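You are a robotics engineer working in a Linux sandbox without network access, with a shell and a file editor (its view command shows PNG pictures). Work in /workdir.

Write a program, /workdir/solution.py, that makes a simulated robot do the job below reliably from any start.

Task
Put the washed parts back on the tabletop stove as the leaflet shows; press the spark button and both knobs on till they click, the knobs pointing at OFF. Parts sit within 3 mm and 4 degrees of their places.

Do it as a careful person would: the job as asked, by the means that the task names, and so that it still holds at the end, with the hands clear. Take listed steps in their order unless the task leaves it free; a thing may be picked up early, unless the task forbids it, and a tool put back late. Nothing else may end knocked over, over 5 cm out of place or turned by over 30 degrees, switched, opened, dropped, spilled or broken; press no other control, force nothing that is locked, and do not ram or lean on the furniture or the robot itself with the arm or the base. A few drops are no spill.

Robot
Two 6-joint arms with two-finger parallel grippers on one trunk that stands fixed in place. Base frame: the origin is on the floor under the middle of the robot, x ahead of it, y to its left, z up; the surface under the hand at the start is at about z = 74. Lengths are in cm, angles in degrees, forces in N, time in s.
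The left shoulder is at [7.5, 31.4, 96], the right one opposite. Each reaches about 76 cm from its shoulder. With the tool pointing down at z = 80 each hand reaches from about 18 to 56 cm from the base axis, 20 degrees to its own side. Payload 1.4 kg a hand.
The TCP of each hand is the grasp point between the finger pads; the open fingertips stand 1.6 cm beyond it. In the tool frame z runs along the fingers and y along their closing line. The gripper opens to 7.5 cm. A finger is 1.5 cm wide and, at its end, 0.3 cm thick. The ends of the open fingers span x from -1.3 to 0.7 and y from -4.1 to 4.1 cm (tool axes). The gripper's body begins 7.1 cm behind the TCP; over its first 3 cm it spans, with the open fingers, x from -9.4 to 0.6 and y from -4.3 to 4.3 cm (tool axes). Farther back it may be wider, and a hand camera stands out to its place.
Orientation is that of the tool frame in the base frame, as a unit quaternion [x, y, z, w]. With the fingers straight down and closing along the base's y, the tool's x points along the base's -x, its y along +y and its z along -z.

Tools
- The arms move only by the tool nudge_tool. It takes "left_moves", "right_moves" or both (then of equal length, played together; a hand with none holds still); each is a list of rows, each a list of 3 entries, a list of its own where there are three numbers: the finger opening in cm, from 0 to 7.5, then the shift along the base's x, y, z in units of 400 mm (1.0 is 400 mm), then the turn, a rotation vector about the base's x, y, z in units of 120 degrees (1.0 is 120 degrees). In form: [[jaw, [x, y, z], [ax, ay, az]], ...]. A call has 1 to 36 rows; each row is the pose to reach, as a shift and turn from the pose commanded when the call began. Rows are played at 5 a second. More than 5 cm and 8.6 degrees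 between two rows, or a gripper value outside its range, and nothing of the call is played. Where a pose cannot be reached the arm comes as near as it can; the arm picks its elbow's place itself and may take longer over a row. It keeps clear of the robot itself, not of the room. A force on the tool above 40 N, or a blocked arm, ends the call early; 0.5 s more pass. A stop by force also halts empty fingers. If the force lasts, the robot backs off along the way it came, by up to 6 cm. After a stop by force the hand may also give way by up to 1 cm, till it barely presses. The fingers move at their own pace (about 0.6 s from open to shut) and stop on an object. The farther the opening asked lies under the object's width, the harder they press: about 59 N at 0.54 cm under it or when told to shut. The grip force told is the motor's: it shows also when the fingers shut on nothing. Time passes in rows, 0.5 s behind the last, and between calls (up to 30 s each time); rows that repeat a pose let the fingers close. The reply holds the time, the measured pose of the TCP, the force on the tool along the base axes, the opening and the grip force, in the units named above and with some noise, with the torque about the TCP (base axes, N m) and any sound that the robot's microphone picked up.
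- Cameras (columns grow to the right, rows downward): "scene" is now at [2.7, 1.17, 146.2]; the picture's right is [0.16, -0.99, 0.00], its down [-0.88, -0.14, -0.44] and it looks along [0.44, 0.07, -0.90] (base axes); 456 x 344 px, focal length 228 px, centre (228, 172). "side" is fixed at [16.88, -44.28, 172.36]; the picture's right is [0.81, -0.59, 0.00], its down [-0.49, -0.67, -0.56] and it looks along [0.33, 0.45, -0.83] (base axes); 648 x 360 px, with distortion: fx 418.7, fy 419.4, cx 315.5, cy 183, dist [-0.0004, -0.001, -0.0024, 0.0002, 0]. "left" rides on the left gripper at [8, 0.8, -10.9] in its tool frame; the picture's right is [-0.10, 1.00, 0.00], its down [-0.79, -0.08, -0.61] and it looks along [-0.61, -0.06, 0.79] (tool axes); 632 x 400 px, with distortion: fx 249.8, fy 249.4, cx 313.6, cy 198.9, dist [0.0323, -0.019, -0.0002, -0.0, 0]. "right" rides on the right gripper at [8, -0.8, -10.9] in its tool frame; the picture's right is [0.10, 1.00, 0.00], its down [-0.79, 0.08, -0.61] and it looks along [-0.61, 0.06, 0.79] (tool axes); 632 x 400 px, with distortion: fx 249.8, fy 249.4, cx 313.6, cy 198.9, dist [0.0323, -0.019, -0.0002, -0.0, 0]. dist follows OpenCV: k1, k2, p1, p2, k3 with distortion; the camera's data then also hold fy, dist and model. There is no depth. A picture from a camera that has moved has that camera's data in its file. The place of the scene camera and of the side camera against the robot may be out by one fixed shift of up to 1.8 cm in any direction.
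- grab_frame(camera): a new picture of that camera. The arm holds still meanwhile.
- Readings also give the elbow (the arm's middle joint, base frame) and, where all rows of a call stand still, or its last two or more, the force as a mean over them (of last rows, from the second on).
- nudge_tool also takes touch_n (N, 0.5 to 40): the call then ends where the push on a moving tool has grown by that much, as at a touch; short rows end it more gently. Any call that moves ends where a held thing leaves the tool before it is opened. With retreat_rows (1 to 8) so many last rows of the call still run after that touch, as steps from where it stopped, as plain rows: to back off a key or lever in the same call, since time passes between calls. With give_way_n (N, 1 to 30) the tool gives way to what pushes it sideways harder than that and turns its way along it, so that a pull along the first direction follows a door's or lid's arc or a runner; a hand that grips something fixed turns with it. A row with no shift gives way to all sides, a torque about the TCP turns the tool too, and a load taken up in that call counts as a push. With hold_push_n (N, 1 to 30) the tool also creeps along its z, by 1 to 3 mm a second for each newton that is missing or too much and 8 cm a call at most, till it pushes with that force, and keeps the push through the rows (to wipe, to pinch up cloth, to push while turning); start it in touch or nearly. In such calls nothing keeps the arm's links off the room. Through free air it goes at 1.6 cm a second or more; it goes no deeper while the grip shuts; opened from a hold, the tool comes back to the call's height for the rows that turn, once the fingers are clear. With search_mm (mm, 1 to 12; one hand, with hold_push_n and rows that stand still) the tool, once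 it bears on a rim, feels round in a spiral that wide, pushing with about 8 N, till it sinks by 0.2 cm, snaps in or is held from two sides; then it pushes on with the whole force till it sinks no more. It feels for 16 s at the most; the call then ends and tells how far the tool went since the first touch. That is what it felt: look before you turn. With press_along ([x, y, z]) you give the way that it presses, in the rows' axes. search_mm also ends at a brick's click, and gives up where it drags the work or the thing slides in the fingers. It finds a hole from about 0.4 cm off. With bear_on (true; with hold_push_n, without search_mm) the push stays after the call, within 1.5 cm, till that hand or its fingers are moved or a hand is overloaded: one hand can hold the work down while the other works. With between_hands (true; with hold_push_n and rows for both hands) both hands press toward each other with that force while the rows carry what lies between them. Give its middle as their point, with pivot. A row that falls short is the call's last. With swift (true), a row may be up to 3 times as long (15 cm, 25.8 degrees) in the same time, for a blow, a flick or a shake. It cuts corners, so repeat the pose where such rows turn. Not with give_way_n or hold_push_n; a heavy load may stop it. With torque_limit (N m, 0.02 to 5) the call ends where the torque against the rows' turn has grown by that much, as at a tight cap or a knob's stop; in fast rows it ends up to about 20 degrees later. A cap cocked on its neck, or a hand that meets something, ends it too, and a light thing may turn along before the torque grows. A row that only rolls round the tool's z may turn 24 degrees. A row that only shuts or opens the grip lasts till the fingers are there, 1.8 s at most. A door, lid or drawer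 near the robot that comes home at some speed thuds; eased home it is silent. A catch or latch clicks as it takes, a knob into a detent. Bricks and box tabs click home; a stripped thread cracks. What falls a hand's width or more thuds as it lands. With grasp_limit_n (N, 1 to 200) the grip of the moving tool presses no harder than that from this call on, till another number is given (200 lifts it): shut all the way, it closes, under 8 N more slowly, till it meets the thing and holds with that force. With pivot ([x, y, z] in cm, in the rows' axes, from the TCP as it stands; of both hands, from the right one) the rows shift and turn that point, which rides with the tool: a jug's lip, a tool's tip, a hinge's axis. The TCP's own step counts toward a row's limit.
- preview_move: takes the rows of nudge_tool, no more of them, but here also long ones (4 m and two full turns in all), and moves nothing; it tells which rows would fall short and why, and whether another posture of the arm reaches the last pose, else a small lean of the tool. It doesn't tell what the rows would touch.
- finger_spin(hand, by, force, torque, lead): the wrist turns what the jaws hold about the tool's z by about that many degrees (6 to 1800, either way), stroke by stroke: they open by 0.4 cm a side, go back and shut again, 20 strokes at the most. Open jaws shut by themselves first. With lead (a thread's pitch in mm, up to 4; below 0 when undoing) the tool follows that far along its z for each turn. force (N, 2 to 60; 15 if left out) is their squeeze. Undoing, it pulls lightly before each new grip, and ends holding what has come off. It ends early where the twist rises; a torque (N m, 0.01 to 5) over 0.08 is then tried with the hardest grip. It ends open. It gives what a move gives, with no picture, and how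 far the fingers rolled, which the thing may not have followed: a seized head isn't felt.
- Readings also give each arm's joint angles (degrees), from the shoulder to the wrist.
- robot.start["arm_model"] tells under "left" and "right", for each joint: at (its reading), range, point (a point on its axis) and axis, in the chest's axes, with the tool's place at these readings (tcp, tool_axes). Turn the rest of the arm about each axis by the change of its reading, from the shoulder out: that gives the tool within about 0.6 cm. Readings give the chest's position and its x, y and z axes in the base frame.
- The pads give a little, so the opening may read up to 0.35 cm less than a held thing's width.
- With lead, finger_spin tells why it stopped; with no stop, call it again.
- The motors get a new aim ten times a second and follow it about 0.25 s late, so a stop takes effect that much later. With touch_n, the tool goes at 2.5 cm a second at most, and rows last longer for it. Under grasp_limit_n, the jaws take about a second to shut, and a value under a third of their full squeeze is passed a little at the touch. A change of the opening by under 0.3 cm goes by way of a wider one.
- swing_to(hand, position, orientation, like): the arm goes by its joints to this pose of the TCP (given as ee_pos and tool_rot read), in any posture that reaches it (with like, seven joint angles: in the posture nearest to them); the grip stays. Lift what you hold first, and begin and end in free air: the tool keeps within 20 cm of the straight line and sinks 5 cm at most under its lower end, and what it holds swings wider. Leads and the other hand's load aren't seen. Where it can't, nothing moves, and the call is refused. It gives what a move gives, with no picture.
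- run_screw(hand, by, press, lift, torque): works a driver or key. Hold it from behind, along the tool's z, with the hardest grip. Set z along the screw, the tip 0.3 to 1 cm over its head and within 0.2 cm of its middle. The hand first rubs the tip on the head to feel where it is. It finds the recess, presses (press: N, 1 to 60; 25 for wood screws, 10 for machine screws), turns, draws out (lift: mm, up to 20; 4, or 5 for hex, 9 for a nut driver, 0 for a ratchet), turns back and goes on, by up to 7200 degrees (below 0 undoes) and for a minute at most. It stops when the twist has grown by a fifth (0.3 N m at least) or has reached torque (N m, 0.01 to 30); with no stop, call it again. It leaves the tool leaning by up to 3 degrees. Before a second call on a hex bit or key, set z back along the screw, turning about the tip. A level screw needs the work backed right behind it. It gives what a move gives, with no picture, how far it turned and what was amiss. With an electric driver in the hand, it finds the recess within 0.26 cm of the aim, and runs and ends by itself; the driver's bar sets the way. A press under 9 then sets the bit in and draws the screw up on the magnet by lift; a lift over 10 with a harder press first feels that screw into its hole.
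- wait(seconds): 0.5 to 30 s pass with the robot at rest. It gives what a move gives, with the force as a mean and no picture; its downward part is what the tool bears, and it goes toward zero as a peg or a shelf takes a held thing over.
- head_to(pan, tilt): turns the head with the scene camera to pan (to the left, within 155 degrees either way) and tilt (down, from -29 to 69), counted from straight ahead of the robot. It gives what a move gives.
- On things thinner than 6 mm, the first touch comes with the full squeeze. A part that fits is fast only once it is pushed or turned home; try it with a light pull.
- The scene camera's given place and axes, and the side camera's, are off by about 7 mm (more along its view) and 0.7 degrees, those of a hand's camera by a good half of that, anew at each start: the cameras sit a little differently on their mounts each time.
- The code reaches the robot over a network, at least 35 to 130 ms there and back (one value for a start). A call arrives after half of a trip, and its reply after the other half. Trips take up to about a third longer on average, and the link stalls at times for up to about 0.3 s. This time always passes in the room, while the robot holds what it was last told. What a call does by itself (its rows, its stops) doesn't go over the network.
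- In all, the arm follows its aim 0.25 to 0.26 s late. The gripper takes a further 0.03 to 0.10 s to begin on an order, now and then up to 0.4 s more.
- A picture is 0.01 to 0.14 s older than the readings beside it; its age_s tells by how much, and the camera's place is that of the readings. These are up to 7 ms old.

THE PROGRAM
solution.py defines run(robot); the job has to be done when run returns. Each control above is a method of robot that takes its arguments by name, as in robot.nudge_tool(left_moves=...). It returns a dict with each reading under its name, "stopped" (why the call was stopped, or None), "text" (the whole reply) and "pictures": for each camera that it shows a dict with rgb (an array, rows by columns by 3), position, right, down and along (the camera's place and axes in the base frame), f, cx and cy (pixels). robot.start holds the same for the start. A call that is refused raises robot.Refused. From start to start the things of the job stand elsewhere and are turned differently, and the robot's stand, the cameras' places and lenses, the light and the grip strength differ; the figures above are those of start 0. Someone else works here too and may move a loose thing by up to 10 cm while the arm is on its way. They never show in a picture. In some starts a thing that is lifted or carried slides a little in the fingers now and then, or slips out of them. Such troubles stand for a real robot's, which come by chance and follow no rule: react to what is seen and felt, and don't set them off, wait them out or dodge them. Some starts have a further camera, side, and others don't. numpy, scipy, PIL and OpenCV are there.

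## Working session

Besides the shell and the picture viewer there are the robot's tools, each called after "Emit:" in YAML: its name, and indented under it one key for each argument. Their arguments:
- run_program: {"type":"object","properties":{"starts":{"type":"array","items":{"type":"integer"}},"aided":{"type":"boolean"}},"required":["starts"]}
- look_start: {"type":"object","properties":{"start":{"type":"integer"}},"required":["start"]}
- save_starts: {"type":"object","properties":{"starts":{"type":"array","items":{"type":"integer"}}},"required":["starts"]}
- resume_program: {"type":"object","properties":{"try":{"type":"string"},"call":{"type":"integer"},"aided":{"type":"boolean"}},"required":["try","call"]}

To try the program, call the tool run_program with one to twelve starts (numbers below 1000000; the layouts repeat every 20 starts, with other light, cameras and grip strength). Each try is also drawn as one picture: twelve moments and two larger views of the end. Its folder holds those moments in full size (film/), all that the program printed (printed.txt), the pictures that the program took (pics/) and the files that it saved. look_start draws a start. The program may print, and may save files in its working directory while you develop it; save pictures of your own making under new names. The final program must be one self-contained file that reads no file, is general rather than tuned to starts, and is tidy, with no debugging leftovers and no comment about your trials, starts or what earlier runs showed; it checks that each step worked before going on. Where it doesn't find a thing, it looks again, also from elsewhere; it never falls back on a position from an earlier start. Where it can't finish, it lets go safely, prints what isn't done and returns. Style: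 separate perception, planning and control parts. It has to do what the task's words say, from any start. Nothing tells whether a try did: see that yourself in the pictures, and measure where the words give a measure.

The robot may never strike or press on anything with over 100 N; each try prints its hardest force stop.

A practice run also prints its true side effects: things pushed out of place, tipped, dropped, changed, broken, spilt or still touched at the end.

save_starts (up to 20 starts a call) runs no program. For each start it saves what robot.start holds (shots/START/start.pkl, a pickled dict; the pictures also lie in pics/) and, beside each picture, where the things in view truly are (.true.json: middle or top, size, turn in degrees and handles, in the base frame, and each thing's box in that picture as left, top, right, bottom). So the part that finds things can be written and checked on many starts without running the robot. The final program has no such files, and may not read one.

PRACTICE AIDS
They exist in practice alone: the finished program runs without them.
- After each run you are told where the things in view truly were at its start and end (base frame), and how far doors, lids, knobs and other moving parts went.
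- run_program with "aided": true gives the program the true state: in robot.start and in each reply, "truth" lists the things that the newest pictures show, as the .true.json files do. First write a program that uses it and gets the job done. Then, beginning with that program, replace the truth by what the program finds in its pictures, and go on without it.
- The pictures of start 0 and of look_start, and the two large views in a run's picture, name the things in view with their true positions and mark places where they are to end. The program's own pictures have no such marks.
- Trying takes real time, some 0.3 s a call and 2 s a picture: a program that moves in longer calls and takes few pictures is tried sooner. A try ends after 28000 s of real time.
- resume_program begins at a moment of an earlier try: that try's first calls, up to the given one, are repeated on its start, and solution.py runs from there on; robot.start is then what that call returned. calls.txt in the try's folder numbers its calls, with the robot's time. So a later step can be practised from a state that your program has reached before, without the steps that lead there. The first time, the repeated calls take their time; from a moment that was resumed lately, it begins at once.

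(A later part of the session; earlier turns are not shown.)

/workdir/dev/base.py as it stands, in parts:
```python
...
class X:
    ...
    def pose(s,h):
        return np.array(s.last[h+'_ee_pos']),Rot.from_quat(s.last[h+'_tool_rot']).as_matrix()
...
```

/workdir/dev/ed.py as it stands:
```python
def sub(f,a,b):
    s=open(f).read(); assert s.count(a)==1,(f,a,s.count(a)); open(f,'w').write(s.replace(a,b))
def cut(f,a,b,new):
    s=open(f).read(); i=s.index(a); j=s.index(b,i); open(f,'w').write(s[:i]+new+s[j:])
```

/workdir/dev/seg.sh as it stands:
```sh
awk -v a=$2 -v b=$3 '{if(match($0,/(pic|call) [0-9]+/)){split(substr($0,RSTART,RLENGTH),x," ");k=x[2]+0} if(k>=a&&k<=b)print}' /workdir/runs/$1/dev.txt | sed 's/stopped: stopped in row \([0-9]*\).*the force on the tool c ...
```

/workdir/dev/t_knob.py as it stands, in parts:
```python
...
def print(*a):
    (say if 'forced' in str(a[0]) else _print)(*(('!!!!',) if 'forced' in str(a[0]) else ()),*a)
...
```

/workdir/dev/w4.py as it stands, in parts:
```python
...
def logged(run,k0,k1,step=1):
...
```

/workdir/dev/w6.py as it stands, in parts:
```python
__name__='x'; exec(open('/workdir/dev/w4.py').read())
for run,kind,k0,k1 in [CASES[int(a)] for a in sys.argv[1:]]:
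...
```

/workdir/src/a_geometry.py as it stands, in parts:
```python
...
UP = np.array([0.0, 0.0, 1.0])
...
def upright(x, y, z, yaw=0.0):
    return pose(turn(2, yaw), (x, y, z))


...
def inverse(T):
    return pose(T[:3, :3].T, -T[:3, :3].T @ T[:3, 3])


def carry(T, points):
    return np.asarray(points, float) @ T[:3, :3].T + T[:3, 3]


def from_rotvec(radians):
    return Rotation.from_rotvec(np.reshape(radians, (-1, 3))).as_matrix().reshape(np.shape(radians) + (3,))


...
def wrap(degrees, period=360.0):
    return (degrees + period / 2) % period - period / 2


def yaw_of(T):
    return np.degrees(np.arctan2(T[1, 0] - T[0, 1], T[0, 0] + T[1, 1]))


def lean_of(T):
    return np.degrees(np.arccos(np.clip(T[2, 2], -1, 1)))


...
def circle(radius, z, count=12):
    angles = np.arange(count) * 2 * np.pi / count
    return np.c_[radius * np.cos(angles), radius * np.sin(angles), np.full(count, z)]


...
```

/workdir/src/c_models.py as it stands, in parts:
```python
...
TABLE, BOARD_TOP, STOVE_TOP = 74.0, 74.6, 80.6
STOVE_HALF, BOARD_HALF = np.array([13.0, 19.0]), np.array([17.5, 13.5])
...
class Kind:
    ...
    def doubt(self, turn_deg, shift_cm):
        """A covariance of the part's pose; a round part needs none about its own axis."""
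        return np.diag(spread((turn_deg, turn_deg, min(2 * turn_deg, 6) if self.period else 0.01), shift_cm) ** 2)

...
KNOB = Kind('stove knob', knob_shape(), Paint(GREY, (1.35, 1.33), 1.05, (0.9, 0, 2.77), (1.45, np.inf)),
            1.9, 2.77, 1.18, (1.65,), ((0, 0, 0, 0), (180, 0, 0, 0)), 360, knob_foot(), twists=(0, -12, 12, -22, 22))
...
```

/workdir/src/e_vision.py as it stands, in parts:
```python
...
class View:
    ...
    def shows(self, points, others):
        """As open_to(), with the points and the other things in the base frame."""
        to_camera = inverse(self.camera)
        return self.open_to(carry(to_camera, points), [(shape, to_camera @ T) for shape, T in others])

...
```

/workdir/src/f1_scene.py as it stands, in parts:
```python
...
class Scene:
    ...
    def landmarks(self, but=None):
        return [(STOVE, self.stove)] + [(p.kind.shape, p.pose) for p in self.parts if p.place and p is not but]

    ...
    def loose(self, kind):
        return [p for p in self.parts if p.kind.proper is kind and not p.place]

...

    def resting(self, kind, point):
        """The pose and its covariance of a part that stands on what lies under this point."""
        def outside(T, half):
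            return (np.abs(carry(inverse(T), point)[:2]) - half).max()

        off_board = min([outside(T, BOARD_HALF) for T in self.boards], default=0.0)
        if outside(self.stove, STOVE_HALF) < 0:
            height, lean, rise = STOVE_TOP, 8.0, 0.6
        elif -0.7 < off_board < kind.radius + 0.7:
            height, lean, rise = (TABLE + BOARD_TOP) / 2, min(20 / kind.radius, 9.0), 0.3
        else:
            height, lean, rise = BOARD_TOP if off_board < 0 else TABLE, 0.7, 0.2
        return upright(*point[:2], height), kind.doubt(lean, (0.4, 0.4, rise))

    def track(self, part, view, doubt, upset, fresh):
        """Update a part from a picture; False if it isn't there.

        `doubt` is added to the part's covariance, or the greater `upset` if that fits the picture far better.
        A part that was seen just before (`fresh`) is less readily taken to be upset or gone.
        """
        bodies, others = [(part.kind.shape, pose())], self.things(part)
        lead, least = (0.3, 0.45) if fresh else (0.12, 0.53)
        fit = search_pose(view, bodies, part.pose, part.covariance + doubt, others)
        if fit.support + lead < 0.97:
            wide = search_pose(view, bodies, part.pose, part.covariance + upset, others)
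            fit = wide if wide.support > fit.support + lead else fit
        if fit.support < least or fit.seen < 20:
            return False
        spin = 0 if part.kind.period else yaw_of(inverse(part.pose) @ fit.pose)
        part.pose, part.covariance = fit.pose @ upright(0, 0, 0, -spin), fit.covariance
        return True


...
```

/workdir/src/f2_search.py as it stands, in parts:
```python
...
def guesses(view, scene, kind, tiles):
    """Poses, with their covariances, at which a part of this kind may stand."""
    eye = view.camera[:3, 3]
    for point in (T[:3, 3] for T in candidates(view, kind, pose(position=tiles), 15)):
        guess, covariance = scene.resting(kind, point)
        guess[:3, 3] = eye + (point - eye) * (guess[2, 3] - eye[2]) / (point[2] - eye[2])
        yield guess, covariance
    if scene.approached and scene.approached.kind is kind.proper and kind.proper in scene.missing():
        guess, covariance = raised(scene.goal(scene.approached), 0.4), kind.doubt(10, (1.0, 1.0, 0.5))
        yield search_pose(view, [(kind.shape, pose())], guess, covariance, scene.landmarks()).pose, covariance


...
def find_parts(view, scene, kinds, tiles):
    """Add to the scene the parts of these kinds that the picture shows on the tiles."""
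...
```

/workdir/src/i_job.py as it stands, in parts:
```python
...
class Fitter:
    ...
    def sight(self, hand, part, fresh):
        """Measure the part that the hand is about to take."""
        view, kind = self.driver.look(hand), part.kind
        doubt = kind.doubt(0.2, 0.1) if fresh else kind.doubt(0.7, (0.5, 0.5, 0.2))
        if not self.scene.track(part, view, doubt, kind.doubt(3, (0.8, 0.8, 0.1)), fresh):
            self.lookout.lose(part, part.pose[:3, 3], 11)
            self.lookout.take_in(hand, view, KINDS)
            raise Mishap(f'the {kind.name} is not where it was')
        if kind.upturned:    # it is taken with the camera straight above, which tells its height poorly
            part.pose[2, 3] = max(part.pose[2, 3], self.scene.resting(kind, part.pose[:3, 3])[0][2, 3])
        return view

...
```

Emit:
run_program:
  starts: [20,21,22,23,24,1015]
  aided: true

```text
start 20: the program ran to its end; ended at 1148 s after 516 calls; force stops 0; side effects: none; picture: runs/034_start20/film.png
truly, at the start (base frame, cm): tabletop stove middle [43.8, 12.5, 78.3], turned -90.0 degrees; drip pan middle [55.5, 53.6, 75.3], turned -92.0 degrees; pan support middle [36.3, 54.3, 77.3], turned -92.0 degrees; large burner head middle [59.0, 38.7, 75.7], turned -92.0 degrees; large flame ring middle [51.5, -36.5, 75.1], turned 146.0 degrees; large burner cap middle [41.0, 39.4, 75.3], turned -92.0 degrees; drip pan middle [65.2, -30.0, 75.2], turned -91.0 degrees; pan support middle [34.8, -32.9, 77.3], turned 81.0 degrees; small burner head middle [64.4, -13.6, 75.5], turned 126.0 degrees; small flame ring middle [50.0, 39.1, 75.2], turned -92.0 degrees; small burner cap middle [49.8, -26.1, 75.3], turned -145.0 degrees; stove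 knob middle [33.4, 36.7, 76.0], turned 76.0 degrees; stove knob middle [29.1, -17.6, 76.0], turned -71.0 degrees; spark button middle [49.2, -19.7, 75.6], turned -35.0 degrees; green draining board middle [46.1, -22.2, 74.3], turned -90.0 degrees; teal draining board middle [45.9, 48.2, 74.3], turned -92.0 degrees
truly, at the end (base frame, cm): tabletop stove middle [43.8, 12.5, 78.3], turned -90.0 degrees; drip pan middle [55.6, 53.6, 75.3], turned -92.0 degrees; pan support middle [36.3, 54.3, 77.3], turned -92.0 degrees; large burner head middle [59.0, 38.7, 75.7], turned -92.0 degrees; large flame ring middle [51.5, -36.5, 75.1], turned 146.0 degrees; large burner cap middle [41.0, 39.4, 75.3], turned -92.0 degrees; drip pan middle [65.2, -30.0, 75.2], turned -91.0 degrees; pan support middle [34.8, -32.9, 77.3], turned 81.0 degrees; small burner head middle [64.4, -13.6, 75.5], turned 126.0 degrees; small flame ring middle [50.0, 39.1, 75.2], turned -92.0 degrees; small burner cap middle [49.8, -26.1, 75.3], turned -145.0 degrees; stove knob middle [30.9, 17.9, 82.4], turned -32.0 degrees; stove knob middle [34.4, 22.0, 82.0], turned -89.0 degrees; spark button middle [34.4, 12.5, 81.6], turned 58.0 degrees; teal draining board middle [45.9, 48.2, 74.3], turned -92.0 degrees; green draining board middle [46.1, -22.2, 74.3], turned -90.0 degrees
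[56] knob z78 [32.0, 38.8, 76.0] 0
[76] knob z84 [32.2, 33.8, 76.0] 23
[102] knob z84 [34.1, -5.6, 82.0] 0
[123] knob z85 [34.4, 9.9, 82.0] 0
[269] the stove knob is not where it was; trying again
[346] knob z84 [32.2, 27.9, 82.0] 0
[367] knob z87 [30.9, 17.9, 82.4] 90
[404] button z79 [46.5, -14.3, 75.6] 0
[422] button z83 [44.4, -9.1, 75.6] 0
[446] button z81 [44.8, -9.2, 75.6] 0
[465] button z79 [44.5, -9.2, 75.6] 0
[517] All parts are in their places.

start 21: the program ran to its end; ended at 443 s after 280 calls; force stops 0; side effects: none; picture: runs/034_start21/film.png
truly, at the start (base frame, cm): tabletop stove middle [40.6, 18.0, 78.3], turned -90.0 degrees; drip pan middle [51.4, 57.8, 75.3], turned -91.0 degrees; pan support middle [32.1, 58.0, 77.3], turned -91.0 degrees; large burner head middle [55.3, 43.1, 75.7], turned -91.0 degrees; large flame ring middle [67.5, -12.3, 74.6], turned 30.0 degrees; large burner cap middle [37.3, 43.3, 75.3], turned -91.0 degrees; drip pan middle [54.6, -30.7, 75.3], turned -31.0 degrees; pan support middle [30.4, -31.3, 77.3], turned -16.0 degrees; small burner head middle [52.9, -11.0, 75.7], turned -109.0 degrees; small flame ring middle [46.3, 43.2, 75.2], turned -91.0 degrees; small burner cap middle [41.6, -10.6, 75.3], turned 179.0 degrees; stove knob middle [29.0, 41.9, 76.0], turned 24.0 degrees; stove knob middle [30.4, -7.0, 76.0], turned -152.0 degrees; spark button middle [32.5, -12.5, 75.6], turned -170.0 degrees; green draining board middle [39.8, -17.3, 74.3], turned -88.0 degrees; teal draining board middle [41.9, 52.2, 74.3], turned -91.0 degrees
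truly, at the end (base frame, cm): tabletop stove middle [40.6, 18.0, 78.3], turned -90.0 degrees; drip pan middle [51.4, 57.8, 75.3], turned -91.0 degrees; pan support middle [32.1, 58.0, 77.3], turned -91.0 degrees; large burner head middle [55.3, 43.1, 75.7], turned -91.0 degrees; large flame ring middle [67.5, -12.3, 74.6], turned 30.0 degrees; large burner cap middle [37.3, 43.3, 75.3], turned -91.0 degrees; drip pan middle [54.6, -30.7, 75.3], turned -31.0 degrees; pan support middle [30.4, -31.3, 77.3], turned -16.0 degrees; small burner head middle [52.9, -11.0, 75.7], turned -109.0 degrees; small flame ring middle [46.3, 43.2, 75.2], turned -91.0 degrees; small burner cap middle [41.6, -10.6, 75.3], turned 179.0 degrees; stove knob middle [31.2, 27.5, 82.0], turned -89.0 degrees; stove knob middle [31.2, 8.5, 82.0], turned -91.0 degrees; spark button middle [30.4, -2.4, 75.1], turned -42.0 degrees; teal draining board middle [41.9, 52.2, 74.3], turned -91.0 degrees; sauced tortilla middle [55.2, -64.6, 75.9]
[46] knob z84 [29.3, 39.5, 76.0] 0
[64] knob z84 [29.2, 39.6, 76.0] 0
[80] knob z80 [30.4, 41.1, 76.0] 0
[117] knob z84 [30.7, 35.4, 82.0] 0
[158] knob z84 [30.6, -0.8, 82.0] 0
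[178] knob z85 [31.0, 3.2, 82.0] 0
[241] button z79 [32.1, -8.3, 75.6] 0
[257] button z83 [30.4, -2.4, 75.1] 86
[281] All parts are in their places.

start 22: the program ran to its end; ended at 169 s after 90 calls; force stops 0; side effects: none; picture: runs/034_start22/film.png
truly, at the start (base frame, cm): tabletop stove middle [45.6, 3.0, 78.3], turned -90.0 degrees; drip pan middle [56.6, 43.4, 75.3], turned -91.0 degrees; pan support middle [37.3, 43.8, 77.3], turned -91.0 degrees; large burner head middle [60.3, 28.6, 75.7], turned -91.0 degrees; large flame ring middle [50.6, -23.2, 75.2], turned -90.0 degrees; large burner cap middle [42.3, 29.0, 75.3], turned -91.0 degrees; drip pan middle [53.8, -42.3, 75.3], turned -76.0 degrees; pan support middle [36.3, -37.9, 77.3], turned -90.0 degrees; small burner head middle [69.5, -27.7, 75.1], turned 7.0 degrees; small flame ring middle [51.3, 28.8, 75.2], turned -91.0 degrees; small burner cap middle [40.6, -26.8, 75.3], turned 33.0 degrees; stove knob middle [30.5, 26.3, 76.0], turned 70.0 degrees; stove knob middle [29.3, -20.7, 76.0], turned -30.0 degrees; spark button middle [46.1, -30.4, 75.6], turned -90.0 degrees; teal draining board middle [47.0, 37.9, 74.3], turned -91.0 degrees; green draining board middle [46.1, -32.2, 74.3], turned -90.0 degrees
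truly, at the end (base frame, cm): tabletop stove middle [45.6, 3.0, 78.3], turned -90.0 degrees; drip pan middle [56.6, 43.4, 75.3], turned -91.0 degrees; pan support middle [37.3, 43.8, 77.3], turned -91.0 degrees; large burner head middle [60.3, 28.6, 75.7], turned -91.0 degrees; large flame ring middle [50.6, -23.2, 75.2], turned -90.0 degrees; large burner cap middle [42.3, 29.0, 75.3], turned -91.0 degrees; drip pan middle [53.8, -42.3, 75.3], turned -76.0 degrees; pan support middle [36.3, -37.9, 77.3], turned -90.0 degrees; small burner head middle [69.5, -27.7, 75.1], turned 7.0 degrees; small flame ring middle [51.3, 28.8, 75.2], turned -91.0 degrees; small burner cap middle [40.6, -26.8, 75.3], turned 33.0 degrees; stove knob middle [32.2, 24.1, 75.9], turned 7.0 degrees; stove knob middle [11.5, 12.8, 5.8], turned 16.0 degrees; spark button middle [46.1, -30.4, 75.6], turned -90.0 degrees; green draining board middle [46.1, -32.2, 74.3], turned -90.0 degrees; teal draining board middle [47.0, 37.9, 74.3], turned -91.0 degrees
[46] knob z77 [31.4, 26.8, 76.0] 0
[63] knob z85 [32.2, 24.1, 75.9] 17
[91] knob z84 [11.5, 12.8, 5.8] 134
[91]                                   ~~~~~~~~~^^^^^^^^^^^^^^^^^^^^^^^^^^^^^
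  File "solution.py", line 2326, in fill
    self.recover(mishap)
    ~~~~~~~~~~~~^^^^^^^^
  File "solution.py", line 2491, in recover
    for _ in range(6): job.lookout.look_close(np.array(t['centre']),())
                       ~~~~~~~~~~~~~~~~~~~~~~^^^^^^^^^^^^^^^^^^^^^^^^^^
  File "solution.py", line 1995, in look_close
    raise Mishap('there is no place to look from')
<run_path>.Mishap: there is no place to look from

start 23: the program ran to its end; ended at 565 s after 324 calls; force stops 0; side effects: none; picture: runs/034_start23/film.png
truly, at the start (base frame, cm): tabletop stove middle [45.7, 18.0, 78.3], turned -90.0 degrees; drip pan middle [55.6, 58.9, 75.3], turned -90.0 degrees; pan support middle [36.3, 58.9, 77.3], turned -90.0 degrees; large burner head middle [59.6, 44.2, 75.7], turned -90.0 degrees; large flame ring middle [50.0, -7.3, 75.2], turned 63.0 degrees; large burner cap middle [41.6, 44.2, 75.3], turned -90.0 degrees; drip pan middle [54.6, -29.4, 75.3], turned 91.0 degrees; pan support middle [36.7, -23.4, 77.3], turned -92.0 degrees; small burner head middle [71.3, -13.2, 75.1], turned -39.0 degrees; small flame ring middle [50.6, 44.2, 75.2], turned -90.0 degrees; small burner cap middle [59.6, -8.0, 75.3], turned -103.0 degrees; stove knob middle [31.5, 45.6, 76.0], turned 147.0 degrees; stove knob middle [29.7, -7.1, 76.0], turned -82.0 degrees; spark button middle [41.8, -11.9, 75.6], turned -178.0 degrees; green draining board middle [46.7, -18.0, 74.3], turned -92.0 degrees; teal draining board middle [46.1, 53.2, 74.3], turned -90.0 degrees
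truly, at the end (base frame, cm): tabletop stove middle [45.7, 18.0, 78.3], turned -90.0 degrees; drip pan middle [55.6, 58.9, 75.3], turned -90.0 degrees; pan support middle [36.3, 58.9, 77.3], turned -90.0 degrees; large burner head middle [59.6, 44.2, 75.7], turned -90.0 degrees; large flame ring middle [50.0, -7.3, 75.2], turned 63.0 degrees; large burner cap middle [41.6, 44.2, 75.3], turned -90.0 degrees; drip pan middle [54.6, -29.4, 75.3], turned 91.0 degrees; pan support middle [36.7, -23.4, 77.3], turned -92.0 degrees; small burner head middle [71.3, -13.2, 75.1], turned -39.0 degrees; small flame ring middle [50.6, 44.2, 75.2], turned -90.0 degrees; small burner cap middle [59.6, -8.0, 75.3], turned -103.0 degrees; stove knob middle [32.9, 41.9, 75.9], turned 144.0 degrees; stove knob middle [36.2, 8.5, 82.0], turned -91.0 degrees; spark button middle [39.1, 16.2, 81.7], turned 170.0 degrees; teal draining board middle [46.1, 53.2, 74.3], turned -90.0 degrees; sauced tortilla middle [60.2, -64.6, 75.9]
[44] knob z77 [31.3, 44.0, 76.0] 0
[62] knob z84 [32.9, 41.9, 75.9] 129
[103] knob z84 [31.2, -2.7, 75.8] 12
[131] knob z77 [31.6, -4.6, 76.0] 0
[154] knob z85 [34.2, 2.1, 82.0] 0
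[179] knob z83 [35.4, 2.6, 82.0] 0
[249] button z83 [39.3, 0.8, 81.6] 0
[267] button z86 [38.3, 4.9, 81.6] 0
[304] button z86 [39.1, 16.2, 81.7] 88
[325] All parts are in their places.

start 24: the program ran to its end; ended at 451 s after 312 calls; force stops 0; side effects: none; picture: runs/034_start24/film.png
truly, at the start (base frame, cm): tabletop stove middle [42.9, 2.3, 78.3], turned -88.0 degrees; drip pan middle [55.9, 43.8, 75.3], turned -88.0 degrees; pan support middle [36.6, 43.0, 77.3], turned -88.0 degrees; large burner head middle [60.5, 29.3, 75.7], turned -88.0 degrees; large flame ring middle [50.6, -23.2, 75.2], turned -90.0 degrees; large burner cap middle [42.5, 28.5, 75.3], turned -88.0 degrees; drip pan middle [57.0, -45.1, 75.3], turned 44.0 degrees; pan support middle [38.0, -39.1, 77.3], turned 88.0 degrees; small burner head middle [59.0, -29.8, 75.7], turned 5.0 degrees; small flame ring middle [51.5, 28.9, 75.2], turned -88.0 degrees; small burner cap middle [38.7, -24.9, 75.3], turned -169.0 degrees; stove knob middle [33.9, 30.4, 76.0], turned 140.0 degrees; stove knob middle [30.4, -24.9, 76.0], turned -126.0 degrees; spark button middle [49.0, -29.0, 75.6], turned -89.0 degrees; teal draining board middle [46.7, 37.7, 74.3], turned -88.0 degrees; green draining board middle [46.1, -32.2, 74.3], turned -90.0 degrees
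truly, at the end (base frame, cm): tabletop stove middle [42.9, 2.3, 78.3], turned -88.0 degrees; drip pan middle [55.9, 43.8, 75.3], turned -88.0 degrees; pan support middle [36.6, 43.0, 77.3], turned -88.0 degrees; large burner head middle [60.5, 29.3, 75.7], turned -88.0 degrees; large flame ring middle [50.6, -23.2, 75.2], turned -90.0 degrees; large burner cap middle [42.5, 28.5, 75.3], turned -88.0 degrees; drip pan middle [57.0, -45.1, 75.3], turned 44.0 degrees; pan support middle [38.0, -39.1, 77.3], turned 88.0 degrees; small burner head middle [59.0, -29.8, 75.7], turned 5.0 degrees; small flame ring middle [51.5, 28.9, 75.2], turned -88.0 degrees; small burner cap middle [38.7, -24.9, 75.3], turned -169.0 degrees; stove knob middle [33.1, 11.5, 82.0], turned -89.0 degrees; stove knob middle [33.7, -7.5, 82.0], turned -89.0 degrees; spark button middle [33.4, 2.0, 81.6], turned 19.0 degrees; teal draining board middle [46.7, 37.7, 74.3], turned -88.0 degrees; green draining board middle [46.1, -32.2, 74.3], turned -90.0 degrees
[42] knob z84 [33.6, 23.7, 76.0] 0
[58] knob z84 [33.3, 18.1, 82.0] 0
[97] knob z85 [33.6, 13.8, 82.0] 0
[135] knob z84 [32.6, -14.4, 82.0] 0
[153] knob z85 [32.5, -13.2, 82.0] 0
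[210] button z83 [41.9, -14.3, 81.6] 0
[227] button z84 [39.8, -10.4, 81.6] 0
[246] button z83 [37.2, -11.8, 81.6] 0
[281] button z86 [34.2, -3.1, 81.6] 0
[313] All parts are in their places.

start 1015: the program ran to its end; ended at 1033 s after 486 calls; force stops 0; side effects: none; picture: runs/034_start1015/film.png
truly, at the start (base frame, cm): tabletop stove middle [45.7, 8.0, 78.3], turned -90.0 degrees; drip pan middle [55.6, 48.9, 75.3], turned -90.0 degrees; pan support middle [36.3, 48.9, 77.3], turned -90.0 degrees; large burner head middle [59.6, 34.2, 75.7], turned -90.0 degrees; large flame ring middle [50.6, -18.2, 75.2], turned -90.0 degrees; large burner cap middle [41.6, 34.2, 75.3], turned -90.0 degrees; drip pan middle [54.0, -37.7, 75.3], turned 10.0 degrees; pan support middle [36.3, -32.9, 77.3], turned -90.0 degrees; small burner head middle [69.3, -30.0, 75.1], turned 126.0 degrees; small flame ring middle [50.6, 34.2, 75.2], turned -90.0 degrees; small burner cap middle [41.6, -18.2, 75.3], turned -90.0 degrees; stove knob middle [33.1, 36.7, 76.0], turned 137.0 degrees; stove knob middle [27.9, -19.1, 75.9], turned 14.0 degrees; spark button middle [36.5, -20.8, 75.6], turned -16.0 degrees; green draining board middle [46.1, -27.2, 74.3], turned -90.0 degrees; teal draining board middle [46.1, 43.2, 74.3], turned -90.0 degrees
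truly, at the end (base frame, cm): tabletop stove middle [45.7, 8.0, 78.3], turned -90.0 degrees; drip pan middle [55.6, 48.9, 75.3], turned -90.0 degrees; pan support middle [36.3, 48.9, 77.3], turned -90.0 degrees; large burner head middle [59.6, 34.2, 75.7], turned -90.0 degrees; large flame ring middle [50.6, -18.2, 75.2], turned -90.0 degrees; large burner cap middle [41.6, 34.2, 75.3], turned -90.0 degrees; drip pan middle [54.0, -37.7, 75.3], turned 10.0 degrees; pan support middle [36.3, -32.9, 77.3], turned -90.0 degrees; small burner head middle [69.3, -30.0, 75.1], turned 126.0 degrees; small flame ring middle [50.6, 34.2, 75.2], turned -90.0 degrees; small burner cap middle [41.6, -18.2, 75.3], turned -90.0 degrees; stove knob middle [33.4, 32.9, 76.0], turned 7.0 degrees; stove knob middle [34.3, -13.7, 76.0], turned 2.0 degrees; spark button middle [36.2, 8.0, 81.6], turned 21.0 degrees; teal draining board middle [46.1, 43.2, 74.3], turned -90.0 degrees; green draining board middle [46.1, -27.2, 74.3], turned -90.0 degrees
[44] knob z77 [32.7, 36.5, 76.0] 0
[61] knob z77 [31.8, 34.7, 76.0] 0
[77] knob z79 [32.5, 32.0, 76.0] 0
[94] knob z84 [33.4, 32.9, 76.0] 180
[186] the stove knob is not where it was; trying again
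[224] the knob points another way; trying again
[256] the knob points another way; trying again
[303] knob z84 [34.3, -13.7, 76.0] 180
[336] button z80 [36.5, -16.4, 75.6] 0
[361] button z85 [36.6, -5.0, 81.6] 0
[387] button z83 [37.0, -5.6, 81.6] 0
[420] button z83 [37.2, -6.3, 81.6] 0
[487] All parts are in their places.
```

```bash
cd /workdir && sh dev/seg.sh 034_start1015 110 300 | grep -v '^pic [0-9]* [lr] [0-9./]*\( DIS\)\?$' | grep -v 'admit [dpls][^t]' | cut -c1-150 | head -50; echo; sh dev/seg.sh 034_start20 120 300 | grep -v '^pic [0-9]* [lr] [0-9./]*\( DIS\)\?$' | grep -v 'admit [dpls][^t]'| cut -c1-150 | head -30; cat dev/pic.py
```

```text
   LOSE stove knob [49.5 -0.4 80.5] 4
     admit stove knob m1.02 at 28.0 -19.5 74.5 l3 TRUE [27.9, -19.1] y14.0 t16 z73.9
     admit stove knob m1.22 at 28.0 -19.6 74.3 l9 TRUE [27.9, -19.1] y14.0 t16 z73.9
   LOSE stove knob [ 28.  -19.6  74.3] 4
     admit stove knob m1.14 at 28.1 -19.4 74.6 l3 TRUE [27.9, -19.1] y14.0 t16 z73.9
== right stove knob right cost 1.5 lean 5 twist 0 from [ 28.1 -19.4  74.6] direct
pic 181 r 0.99/635 | tove knob 0.59,0.62/284 [-1.0 -0.1 -1.1 |-0.05  0.10 -0.29] at 28.06 -19.31 74.31 l2.8 y127.2 TRUE [27.9, -19.1] y14.0 t16 z73.9 
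pic 183 r 0.98/533 | tove knob 0.51,0.55/313 [-0.4 -0.3 -0.1 |-0.05  0.07 -0.09] at 28.01 -19.24 74.22 l3.1 y127.1 TRUE [27.9, -19.1] y14.0 t16 z73.9 
   call 184 right {'touch_n': 10} F [-0.8, 0.8, 4.6] w 2.94 
pic 185 r 0.97/474 | tove knob 0.43,0.49/295 [ 0.0  0.0  0.0 | 0.00  0.00  0.00] at 28.01 -19.24 74.22 l3.1 y127.1 TRUE [28.0, -19.1] y12.0 t5 z74.4 N
   LOSE stove knob [ 28.  -19.2  74.2] 11
!!!! the stove knob is not where it was; trying again
     admit stove knob m0.97 at 28.0 -19.4 74.5 l7 TRUE [27.8, -19.1] y16.0 t15 z73.9
     admit stove knob m1.29 at 27.9 -19.5 74.3 l7 TRUE [27.8, -19.1] y16.0 t15 z73.9
   LOSE stove knob [ 27.9 -19.5  74.3] 4
     admit stove knob m1.29 at 28.1 -19.3 74.4 l4 TRUE [27.8, -19.1] y16.0 t15 z73.9
== right stove knob right cost 0.8 lean 3 twist 0 from [ 28.1 -19.3  74.4] direct
pic 223 r 0.00/0 | tove knob 0.69,0.68/299 [-0.1 -0.4  1.7 | 0.02 -0.05  0.08] at 28.09 -19.38 74.47 l4.7 y-73.8 TRUE [27.8, -19.1] y16.0 t15 z73.9 
!!!! the knob points another way; trying again
   LOSE stove knob [ 28.1 -19.4  74.5] 4
     admit stove knob m1.32 at 28.0 -19.4 74.4 l7 TRUE [27.8, -19.1] y16.0 t15 z73.9
== right stove knob right cost 1.4 lean 10 twist 0 from [ 28.  -19.4  74.4] direct
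pic 255 r 0.98/437 | tove knob 0.68,0.80/288 [ 0.4 -1.1  1.1 | 0.12  0.14 -0.00] at 28.09 -19.30 74.36 l8.2 y97.5 TRUE [27.8, -19.1] y16.0 t15 z73.9 
!!!! the knob points another way; trying again
   LOSE stove knob [ 28.1 -19.3  74.4] 4
     admit stove knob m1.02 at 28.0 -19.4 74.4 l1 TRUE [27.8, -19.1] y16.0 t15 z73.9
     admit stove knob m1.42 at 28.1 -19.3 74.5 l14 TRUE [27.8, -19.1] y16.0 t15 z73.9
== right stove knob left cost 3.3 lean 24 twist 0 from [ 28.1 -19.3  74.5] [37.4 -6.6 80.6]
pic 289 l 0.97/127 | tove knob 0.87,0.87/313 [ 1.2 -1.3 -1.1 | 0.01 -0.04  0.06] at 28.13 -19.37 74.56 l15.3 y106.0 TRUE [27.8, -19.1] y16.0 t15 z73.9
pic 291 l 0.99/88 | tove knob 0.86,0.86/328 [-0.1  0.0 -0.2 |-0.15 -0.07  0.04] at 27.98 -19.43 74.59 l15.3 y105.9 TRUE [27.8, -19.1] y16.0 t15 z73.9 
   call 292 left {'touch_n': 10} F [0.2, 0.0, 1.5] w 3.03 
pic 293 l 0.94/56 | tove knob 0.85,0.85/319 [-0.2  0.0  0.1 | 0.03  0.03 -0.01] at 28.01 -19.41 74.58 l15.3 y106.0 TRUE [27.8, -19.1] y16.0 t15 z73.9 
   jaws 0.0 -> 1.12
pic 297 l 0.98/88 | tove knob 0.81,0.80/240 [ 0.3  0.9 -0.3 |-0.00  0.04  0.02] at 28.12 -19.47 76.97 l14.4 y105.3 TRUE [27.9, -19.1] y16.0 t14 z76.3 
!!!! forced drop of stove knob at [35.7 -9.9 84.1]; trying again
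   LOSE stove knob [ 28.1 -19.5  77. ] 8
   jaws 2.98 -> 3.02

!!!! knob z85 [34.4, 9.9, 82.0] 0
     admit stove knob m1.23 at 34.7 9.3 80.8 l11 TRUE [34.4, 9.9] y-88.0 t0 z80.6
     admit stove knob m1.25 at 34.8 9.2 80.6 l3 TRUE [34.4, 9.9] y-88.0 t0 z80.6
   LOSE stove knob [34.8  9.2 80.6] 4
     admit stove knob m1.28 at 34.8 9.2 80.7 l6 TRUE [34.4, 9.9] y-88.0 t0 z80.6
     admit stove knob m0.73 at 47.6 19.9 80.5 l9 TRUE [34.4, 9.9] y-88.0 t0 z80.6
== left stove knob left cost 1.6 lean 3 twist 0 from [34.8  9.2 80.7] direct
pic 137 l 0.98/1091 | tove knob 0.77,0.87/312 [ 0.7  1.3  2.7 | 0.01  0.03 -0.05] at 34.84 9.23 80.65 l4.1 y-7.0 TRUE [34.4, 9.9] y-88.0 t0 z80.6 
pic 139 l 0.98/1053 | tove knob 0.71,0.71/342 [ 0.3  0.7  0.8 | 0.01 -0.00 -0.07] at 34.86 9.22 80.57 l3.4 y-6.2 TRUE [34.4, 9.9] y-88.0 t0 z80.6 
   call 140 left {'touch_n': 10} F [-0.6, 0.2, 0.0] w 3.0 
pic 141 l 0.99/910 | tove knob 0.71,0.71/331 [ 0.0  0.6  0.2 | 0.01  0.01 -0.01] at 34.87 9.23 80.56 l3.1 y-6.0 TRUE [34.4, 9.9] y-88.0 t0 z80.6 
   jaws 0.0 -> 1.09
pic 145 l 0.99/1089 | tove knob 0.86,0.86/247 [-0.1  1.8 -0.8 |-0.08 -0.00  0.09] at 34.98 9.12 82.88 l3.0 y-6.7 TRUE [34.6, 9.8] y-96.0 t3 z82.8 
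pic 147 l 0.98/1070 | tove knob 0.89,0.89/247 [ 0.0  0.3 -0.1 |-0.01  0.00  0.01] at 36.13 7.06 82.78 l0.5 y-6.7 TRUE [35.7, 7.7] y-95.0 t1 z82.8 
   call 148 left {'touch_n': 8} F [1.3, -0.5, 5.3] w 1.08 
   jaws 2.98 -> 2.98
pic 151 l 0.98/1145 | tove knob 0.91,0.91/312 [-0.5  0.5 -0.1 |-0.09 -0.03 -0.05] at 35.99 7.14 80.55 l0.7 y-6.8 TRUE [35.6, 7.8] y-95.0 t0 z80.6 
   LOSE stove knob [47.6 19.9 80.5] 4
== left stove knob left cost 1.3 lean 1 twist 0 from [36.   7.1 80.5] direct
pic 159 l 0.98/1096 | tove knob 0.90,0.90/316 [ 0.1  0.0  0.1 | 0.01 -0.00 -0.03] at 36.00 7.13 80.52 l0.7 y-6.7 TRUE [35.6, 7.8] y-95.0 t0 z80.6 
pic 161 l 0.99/972 | tove knob 0.86,0.86/333 [-0.2  0.1 -0.2 | 0.02 -0.01 -0.03] at 36.02 7.13 80.48 l0.9 y-6.9 TRUE [35.6, 7.8] y-95.0 t0 z80.6 
   call 162 left {'touch_n': 10} F [-1.0, -0.1, 0.0] w 2.99 
pic 163 l 0.99/922 | tove knob 0.85,0.85/324 [ 0.1 -0.0  0.0 | 0.01  0.01  0.02] at 36.03 7.14 80.51 l0.9 y-6.9 TRUE [35.6, 7.8] y-95.0 t0 z80.6 
   jaws 0.0 -> 1.12
pic 166 l 0.98/977 | tove knob 0.87,0.87/248 [-0.5 -0.2 -1.0 | 0.00 -0.08  0.05] at 36.21 7.08 82.77 l1.1 y-7.9 TRUE [35.8, 7.7] y-97.0 t1 z82.8 
pic 168 l 0.97/1106 | tove knob 0.88,0.88/249 [ 0.0 -0.2 -0.0 |-0.00  0.00  0.01] at 34.78 21.64 86.07 l0.3 y0.1 TRUE [34.3, 22.2] y-89.0 t1 z86.1 
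pic 170 l 0.96/1019 | tove knob 0.89,0.89/249 [-0.0 -0.1 -0.1 |-0.00 -0.00  0.01] at 34.78 21.41 82.49 l0.4 y-0.1 TRUE [34.3, 22.0] y-89.0 t1 z82.5 
   call 172 left {'touch_n': 8} F [0.2, 0.4, 0.7] w 1.12 
pic 173 l 0.96/900 | tove knob 0.86,0.86/249 [-0.0 -0.1  0.1 |-0.01  0.00  0.01] at 34.79 21.39 80.73 l0.1 y-0.0 TRUE [34.4, 22.0] y-89.0 t1 z80.7 
     misfit 0.04 0.10 0.2
import sys,pickle,cv2,numpy as np
run=sys.argv[1]; L=pickle.load(open(f'runs/{run}/log.pkl','rb'))
ims=[]
for k in map(int,sys.argv[2:]):
    for c,p in L[k]['pictures'].items():
        im=cv2.imdecode(p['rgb'],1)[...,::-1].copy(); im=cv2.resize(im,(632,400)); cv2.putText(im,str(k),(5,20),0,0.7,(0,0,255),2); ims.append(im)
        print(k,c,np.round(p['position'],1),np.round(p['along'],2))
while len(ims)%2 and len(ims)>1: ims.append(ims[0]*0)
cv2.imwrite('v/a.png',np.vstack([np.hstack(ims[i:i+2]) for i in range(0,len(ims),2)]))
```

```bash
cd /workdir && cat > dev/w9.py <<'E'
"""search results for small parts that lean on a board's edge"""
__name__='x'; exec(open('/workdir/dev/w4.py').read())
for run in sys.argv[1:]:
    cnt={}
    for k,d,v,sc,tiles,q,M in logged(run,0,10000):
        if d['note']['width']<7.4 or d['note']['fits'] or not d.get('truth'): continue
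        for t in d['truth']:
            kind=BYNAME.get(t['name'])
            if not kind or kind.radius>4 or not 5<t['tilt']<30 or t['centre'][2]>77: continue
            c=carry(inverse(M),t['centre']); near=(np.linalg.norm((tiles-c)[:,:2],axis=1)<6)&(q>.15)
            sc.parts=[p for p in sc.parts if p.place]
            if not near.any() or v.shows(c+circle(kind.radius,0),sc.landmarks()).mean()<.9 or cnt.get(kind,0)>=12: continue
            cnt[kind]=cnt.get(kind,0)+1
            find_parts(v,sc,[kind],tiles[near]); P=[p for p in sc.loose(kind) if np.hypot(*(p.pose[:3,3]-c)[:2])<2]
            p=P and P[0]
            print(run,k,kind.name.replace(' ','_'),t['tilt'],*(('%.2f'%p.merit,'%.0f'%(lean_of(p.pose)-t['tilt']),'%.0f'%(wrap(yaw_of(M@p.pose)-t['yaw']-90) if kind is KNOB else 0)) if p else (0,99,0)))
E
cat > dev/w9s.py <<'E'
import sys,numpy as np,collections
for f in sys.argv[1:]:
    R=collections.defaultdict(list)
    for l in open(f):
        a=l.split(); R[a[2]].append(list(map(float,a[4:7])))
    for k,r in R.items():
        r=np.array(r); print(f,k,len(r),'found',(r[:,0]>0).sum(),'sure',(r[:,0]>1.3).sum(),'tilt ok',(abs(r[:,1])<=4).sum(),'yaw bad',(abs(r[:,2])>8).sum(),'sure but off',((r[:,0]>1.3)&((abs(r[:,1])>5)|(abs(r[:,2])>8))).sum())
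E
export OMP_NUM_THREADS=1; A="034_start1015 034_start20 034_start22 034_start23 032_start13"; B="032_start14 032_start15 032_start17 031_start15 $(ls -d runs/02[5-7]_start{79,59,75,78,82,62,84}/log.pkl 2>/dev/null | cut -d/ -f2)"; echo $A > /tmp/A; echo $B > /tmp/B; cat /tmp/B
(python dev/w9.py $A > /tmp/a.txt & python dev/w9.py $B > /tmp/b.txt; wait); cat /tmp/a.txt /tmp/b.txt > /tmp/old.txt
python - <<'E'
exec(open('dev/ed.py').read())
f='src/f1_scene.py'
cut(f,'    def resting(','    def track(','''    def resting(self, kind, point):
        """The poses in which a part may stand on what lies under this point, and the covariance of each."""
        def outside(T, half):
            local = carry(inverse(T), point)[:2]
            axis = (np.abs(local) - half).argmax()
            return abs(local[axis]) - half[axis], tuple(np.sign(local[axis]) * T[:3, axis])

        def flat(height):
            return upright(*point[:2], height)

        off_board, outward = min([outside(T, BOARD_HALF) for T in self.boards], default=(0.0, UP))
        if outside(self.stove, STOVE_HALF)[0] < 0:
            return [flat(STOVE_TOP)], kind.doubt(8.0, (0.4, 0.4, 0.6))
        if not -0.7 < off_board < kind.radius + 0.7:
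            return [flat(BOARD_TOP if off_board < 0 else TABLE)], kind.doubt(0.7, (0.4, 0.4, 0.2))
        midway, slope = flat((TABLE + BOARD_TOP) / 2), (BOARD_TOP - TABLE) / (kind.radius + max(off_board, 0.3))
        leaning = midway @ pose(from_rotvec(slope * np.cross(UP, outward)), 0.15 * UP)
        return [midway, leaning], kind.doubt(min(20 / kind.radius, 9.0), (0.4, 0.4, 0.3))

''')
sub('src/f2_search.py','''        guess, covariance = scene.resting(kind, point)
        guess[:3, 3] = eye + (point - eye) * (guess[2, 3] - eye[2]) / (point[2] - eye[2])
        yield guess, covariance
''','''        poses, covariance = scene.resting(kind, point)
        for T in poses:
            yield pose(T[:3, :3], eye + (point - eye) * (T[2, 3] - eye[2]) / (point[2] - eye[2])), covariance
''')
sub('src/i_job.py',"self.scene.resting(kind, part.pose[:3, 3])[0][2, 3])","self.scene.resting(kind, part.pose[:3, 3])[0][0][2, 3])")
E
(python dev/w9.py $A > /tmp/a.txt & python dev/w9.py $B > /tmp/b.txt; wait); cat /tmp/a.txt /tmp/b.txt > /tmp/new.txt; python dev/w9s.py /tmp/old.txt /tmp/new.txt
```

```text
032_start14 032_start15 032_start17 031_start15
/tmp/old.txt stove_knob 53 found 30 sure 9 tilt ok 5 yaw bad 16 sure but off 4
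/tmp/old.txt small_burner_head 20 found 3 sure 1 tilt ok 3 yaw bad 0 sure but off 0
/tmp/old.txt large_flame_ring 12 found 9 sure 8 tilt ok 8 yaw bad 0 sure but off 1
/tmp/new.txt stove_knob 53 found 43 sure 24 tilt ok 30 yaw bad 7 sure but off 0
/tmp/new.txt small_burner_head 20 found 10 sure 3 tilt ok 10 yaw bad 0 sure but off 0
/tmp/new.txt large_flame_ring 12 found 9 sure 8 tilt ok 8 yaw bad 0 sure but off 1
```

```bash
cd /workdir && cat src/*.py > solution.py && awk 'length>120' solution.py | head; python dev/lint.py solution.py | head -20; wc -l solution.py; diff -r src dev/old/src_033
```

```text
unused param at in flanks
unused param thickness in prism
unused param ys in box
unused param zs in box
unused param spacing in gripper_cloud
unused param twists in turns
unused local shorts in grips
unused local x in grips
unused local y in grips
unused local slide in grips
unused local contact in grips
unused local lowest in grips
unused param T in measure_edges
unused param T in outline_of
unused local to_camera in outline_of
unused param but in landmarks
unused param but in things
unused param kind in loose
unused local clash in admit
unused param view in find_swung
2370 solution.py
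diff -r src/f1_scene.py dev/old/src_033/f1_scene.py
117c117
<         """The poses in which a part may stand on what lies under this point, and the covariance of each."""
---
>         """The pose and its covariance of a part that stands on what lies under this point."""
119,121c119
<             local = carry(inverse(T), point)[:2]
<             axis = (np.abs(local) - half).argmax()
<             return abs(local[axis]) - half[axis], tuple(np.sign(local[axis]) * T[:3, axis])
---
>             return (np.abs(carry(inverse(T), point)[:2]) - half).max()
123,133c121,128
<         def flat(height):
<             return upright(*point[:2], height)
< 
<         off_board, outward = min([outside(T, BOARD_HALF) for T in self.boards], default=(0.0, UP))
<         if outside(self.stove, STOVE_HALF)[0] < 0:
<             return [flat(STOVE_TOP)], kind.doubt(8.0, (0.4, 0.4, 0.6))
<         if not -0.7 < off_board < kind.radius + 0.7:
<             return [flat(BOARD_TOP if off_board < 0 else TABLE)], kind.doubt(0.7, (0.4, 0.4, 0.2))
<         midway, slope = flat((TABLE + BOARD_TOP) / 2), (BOARD_TOP - TABLE) / (kind.radius + max(off_board, 0.3))
<         leaning = midway @ pose(from_rotvec(slope * np.cross(UP, outward)), 0.15 * UP)
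<         return [midway, leaning], kind.doubt(min(20 / kind.radius, 9.0), (0.4, 0.4, 0.3))
---
>         off_board = min([outside(T, BOARD_HALF) for T in self.boards], default=0.0)
>         if outside(self.stove, STOVE_HALF) < 0:
>             height, lean, rise = STOVE_TOP, 8.0, 0.6
>         elif -0.7 < off_board < kind.radius + 0.7:
>             height, lean, rise = (TABLE + BOARD_TOP) / 2, min(20 / kind.radius, 9.0), 0.3
>         else:
>             height, lean, rise = BOARD_TOP if off_board < 0 else TABLE, 0.7, 0.2
>         return upright(*point[:2], height), kind.doubt(lean, (0.4, 0.4, rise))
diff -r src/f2_search.py dev/old/src_033/f2_search.py
137,139c137,139
<         poses, covariance = scene.resting(kind, point)
<         for T in poses:
<             yield pose(T[:3, :3], eye + (point - eye) * (T[2, 3] - eye[2]) / (point[2] - eye[2])), covariance
---
>         guess, covariance = scene.resting(kind, point)
>         guess[:3, 3] = eye + (point - eye) * (guess[2, 3] - eye[2]) / (point[2] - eye[2])
>         yield guess, covariance
diff -r src/i_job.py dev/old/src_033/i_job.py
129c129
<             part.pose[2, 3] = max(part.pose[2, 3], self.scene.resting(kind, part.pose[:3, 3])[0][0][2, 3])
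---
>             part.pose[2, 3] = max(part.pose[2, 3], self.scene.resting(kind, part.pose[:3, 3])[0][2, 3])
```

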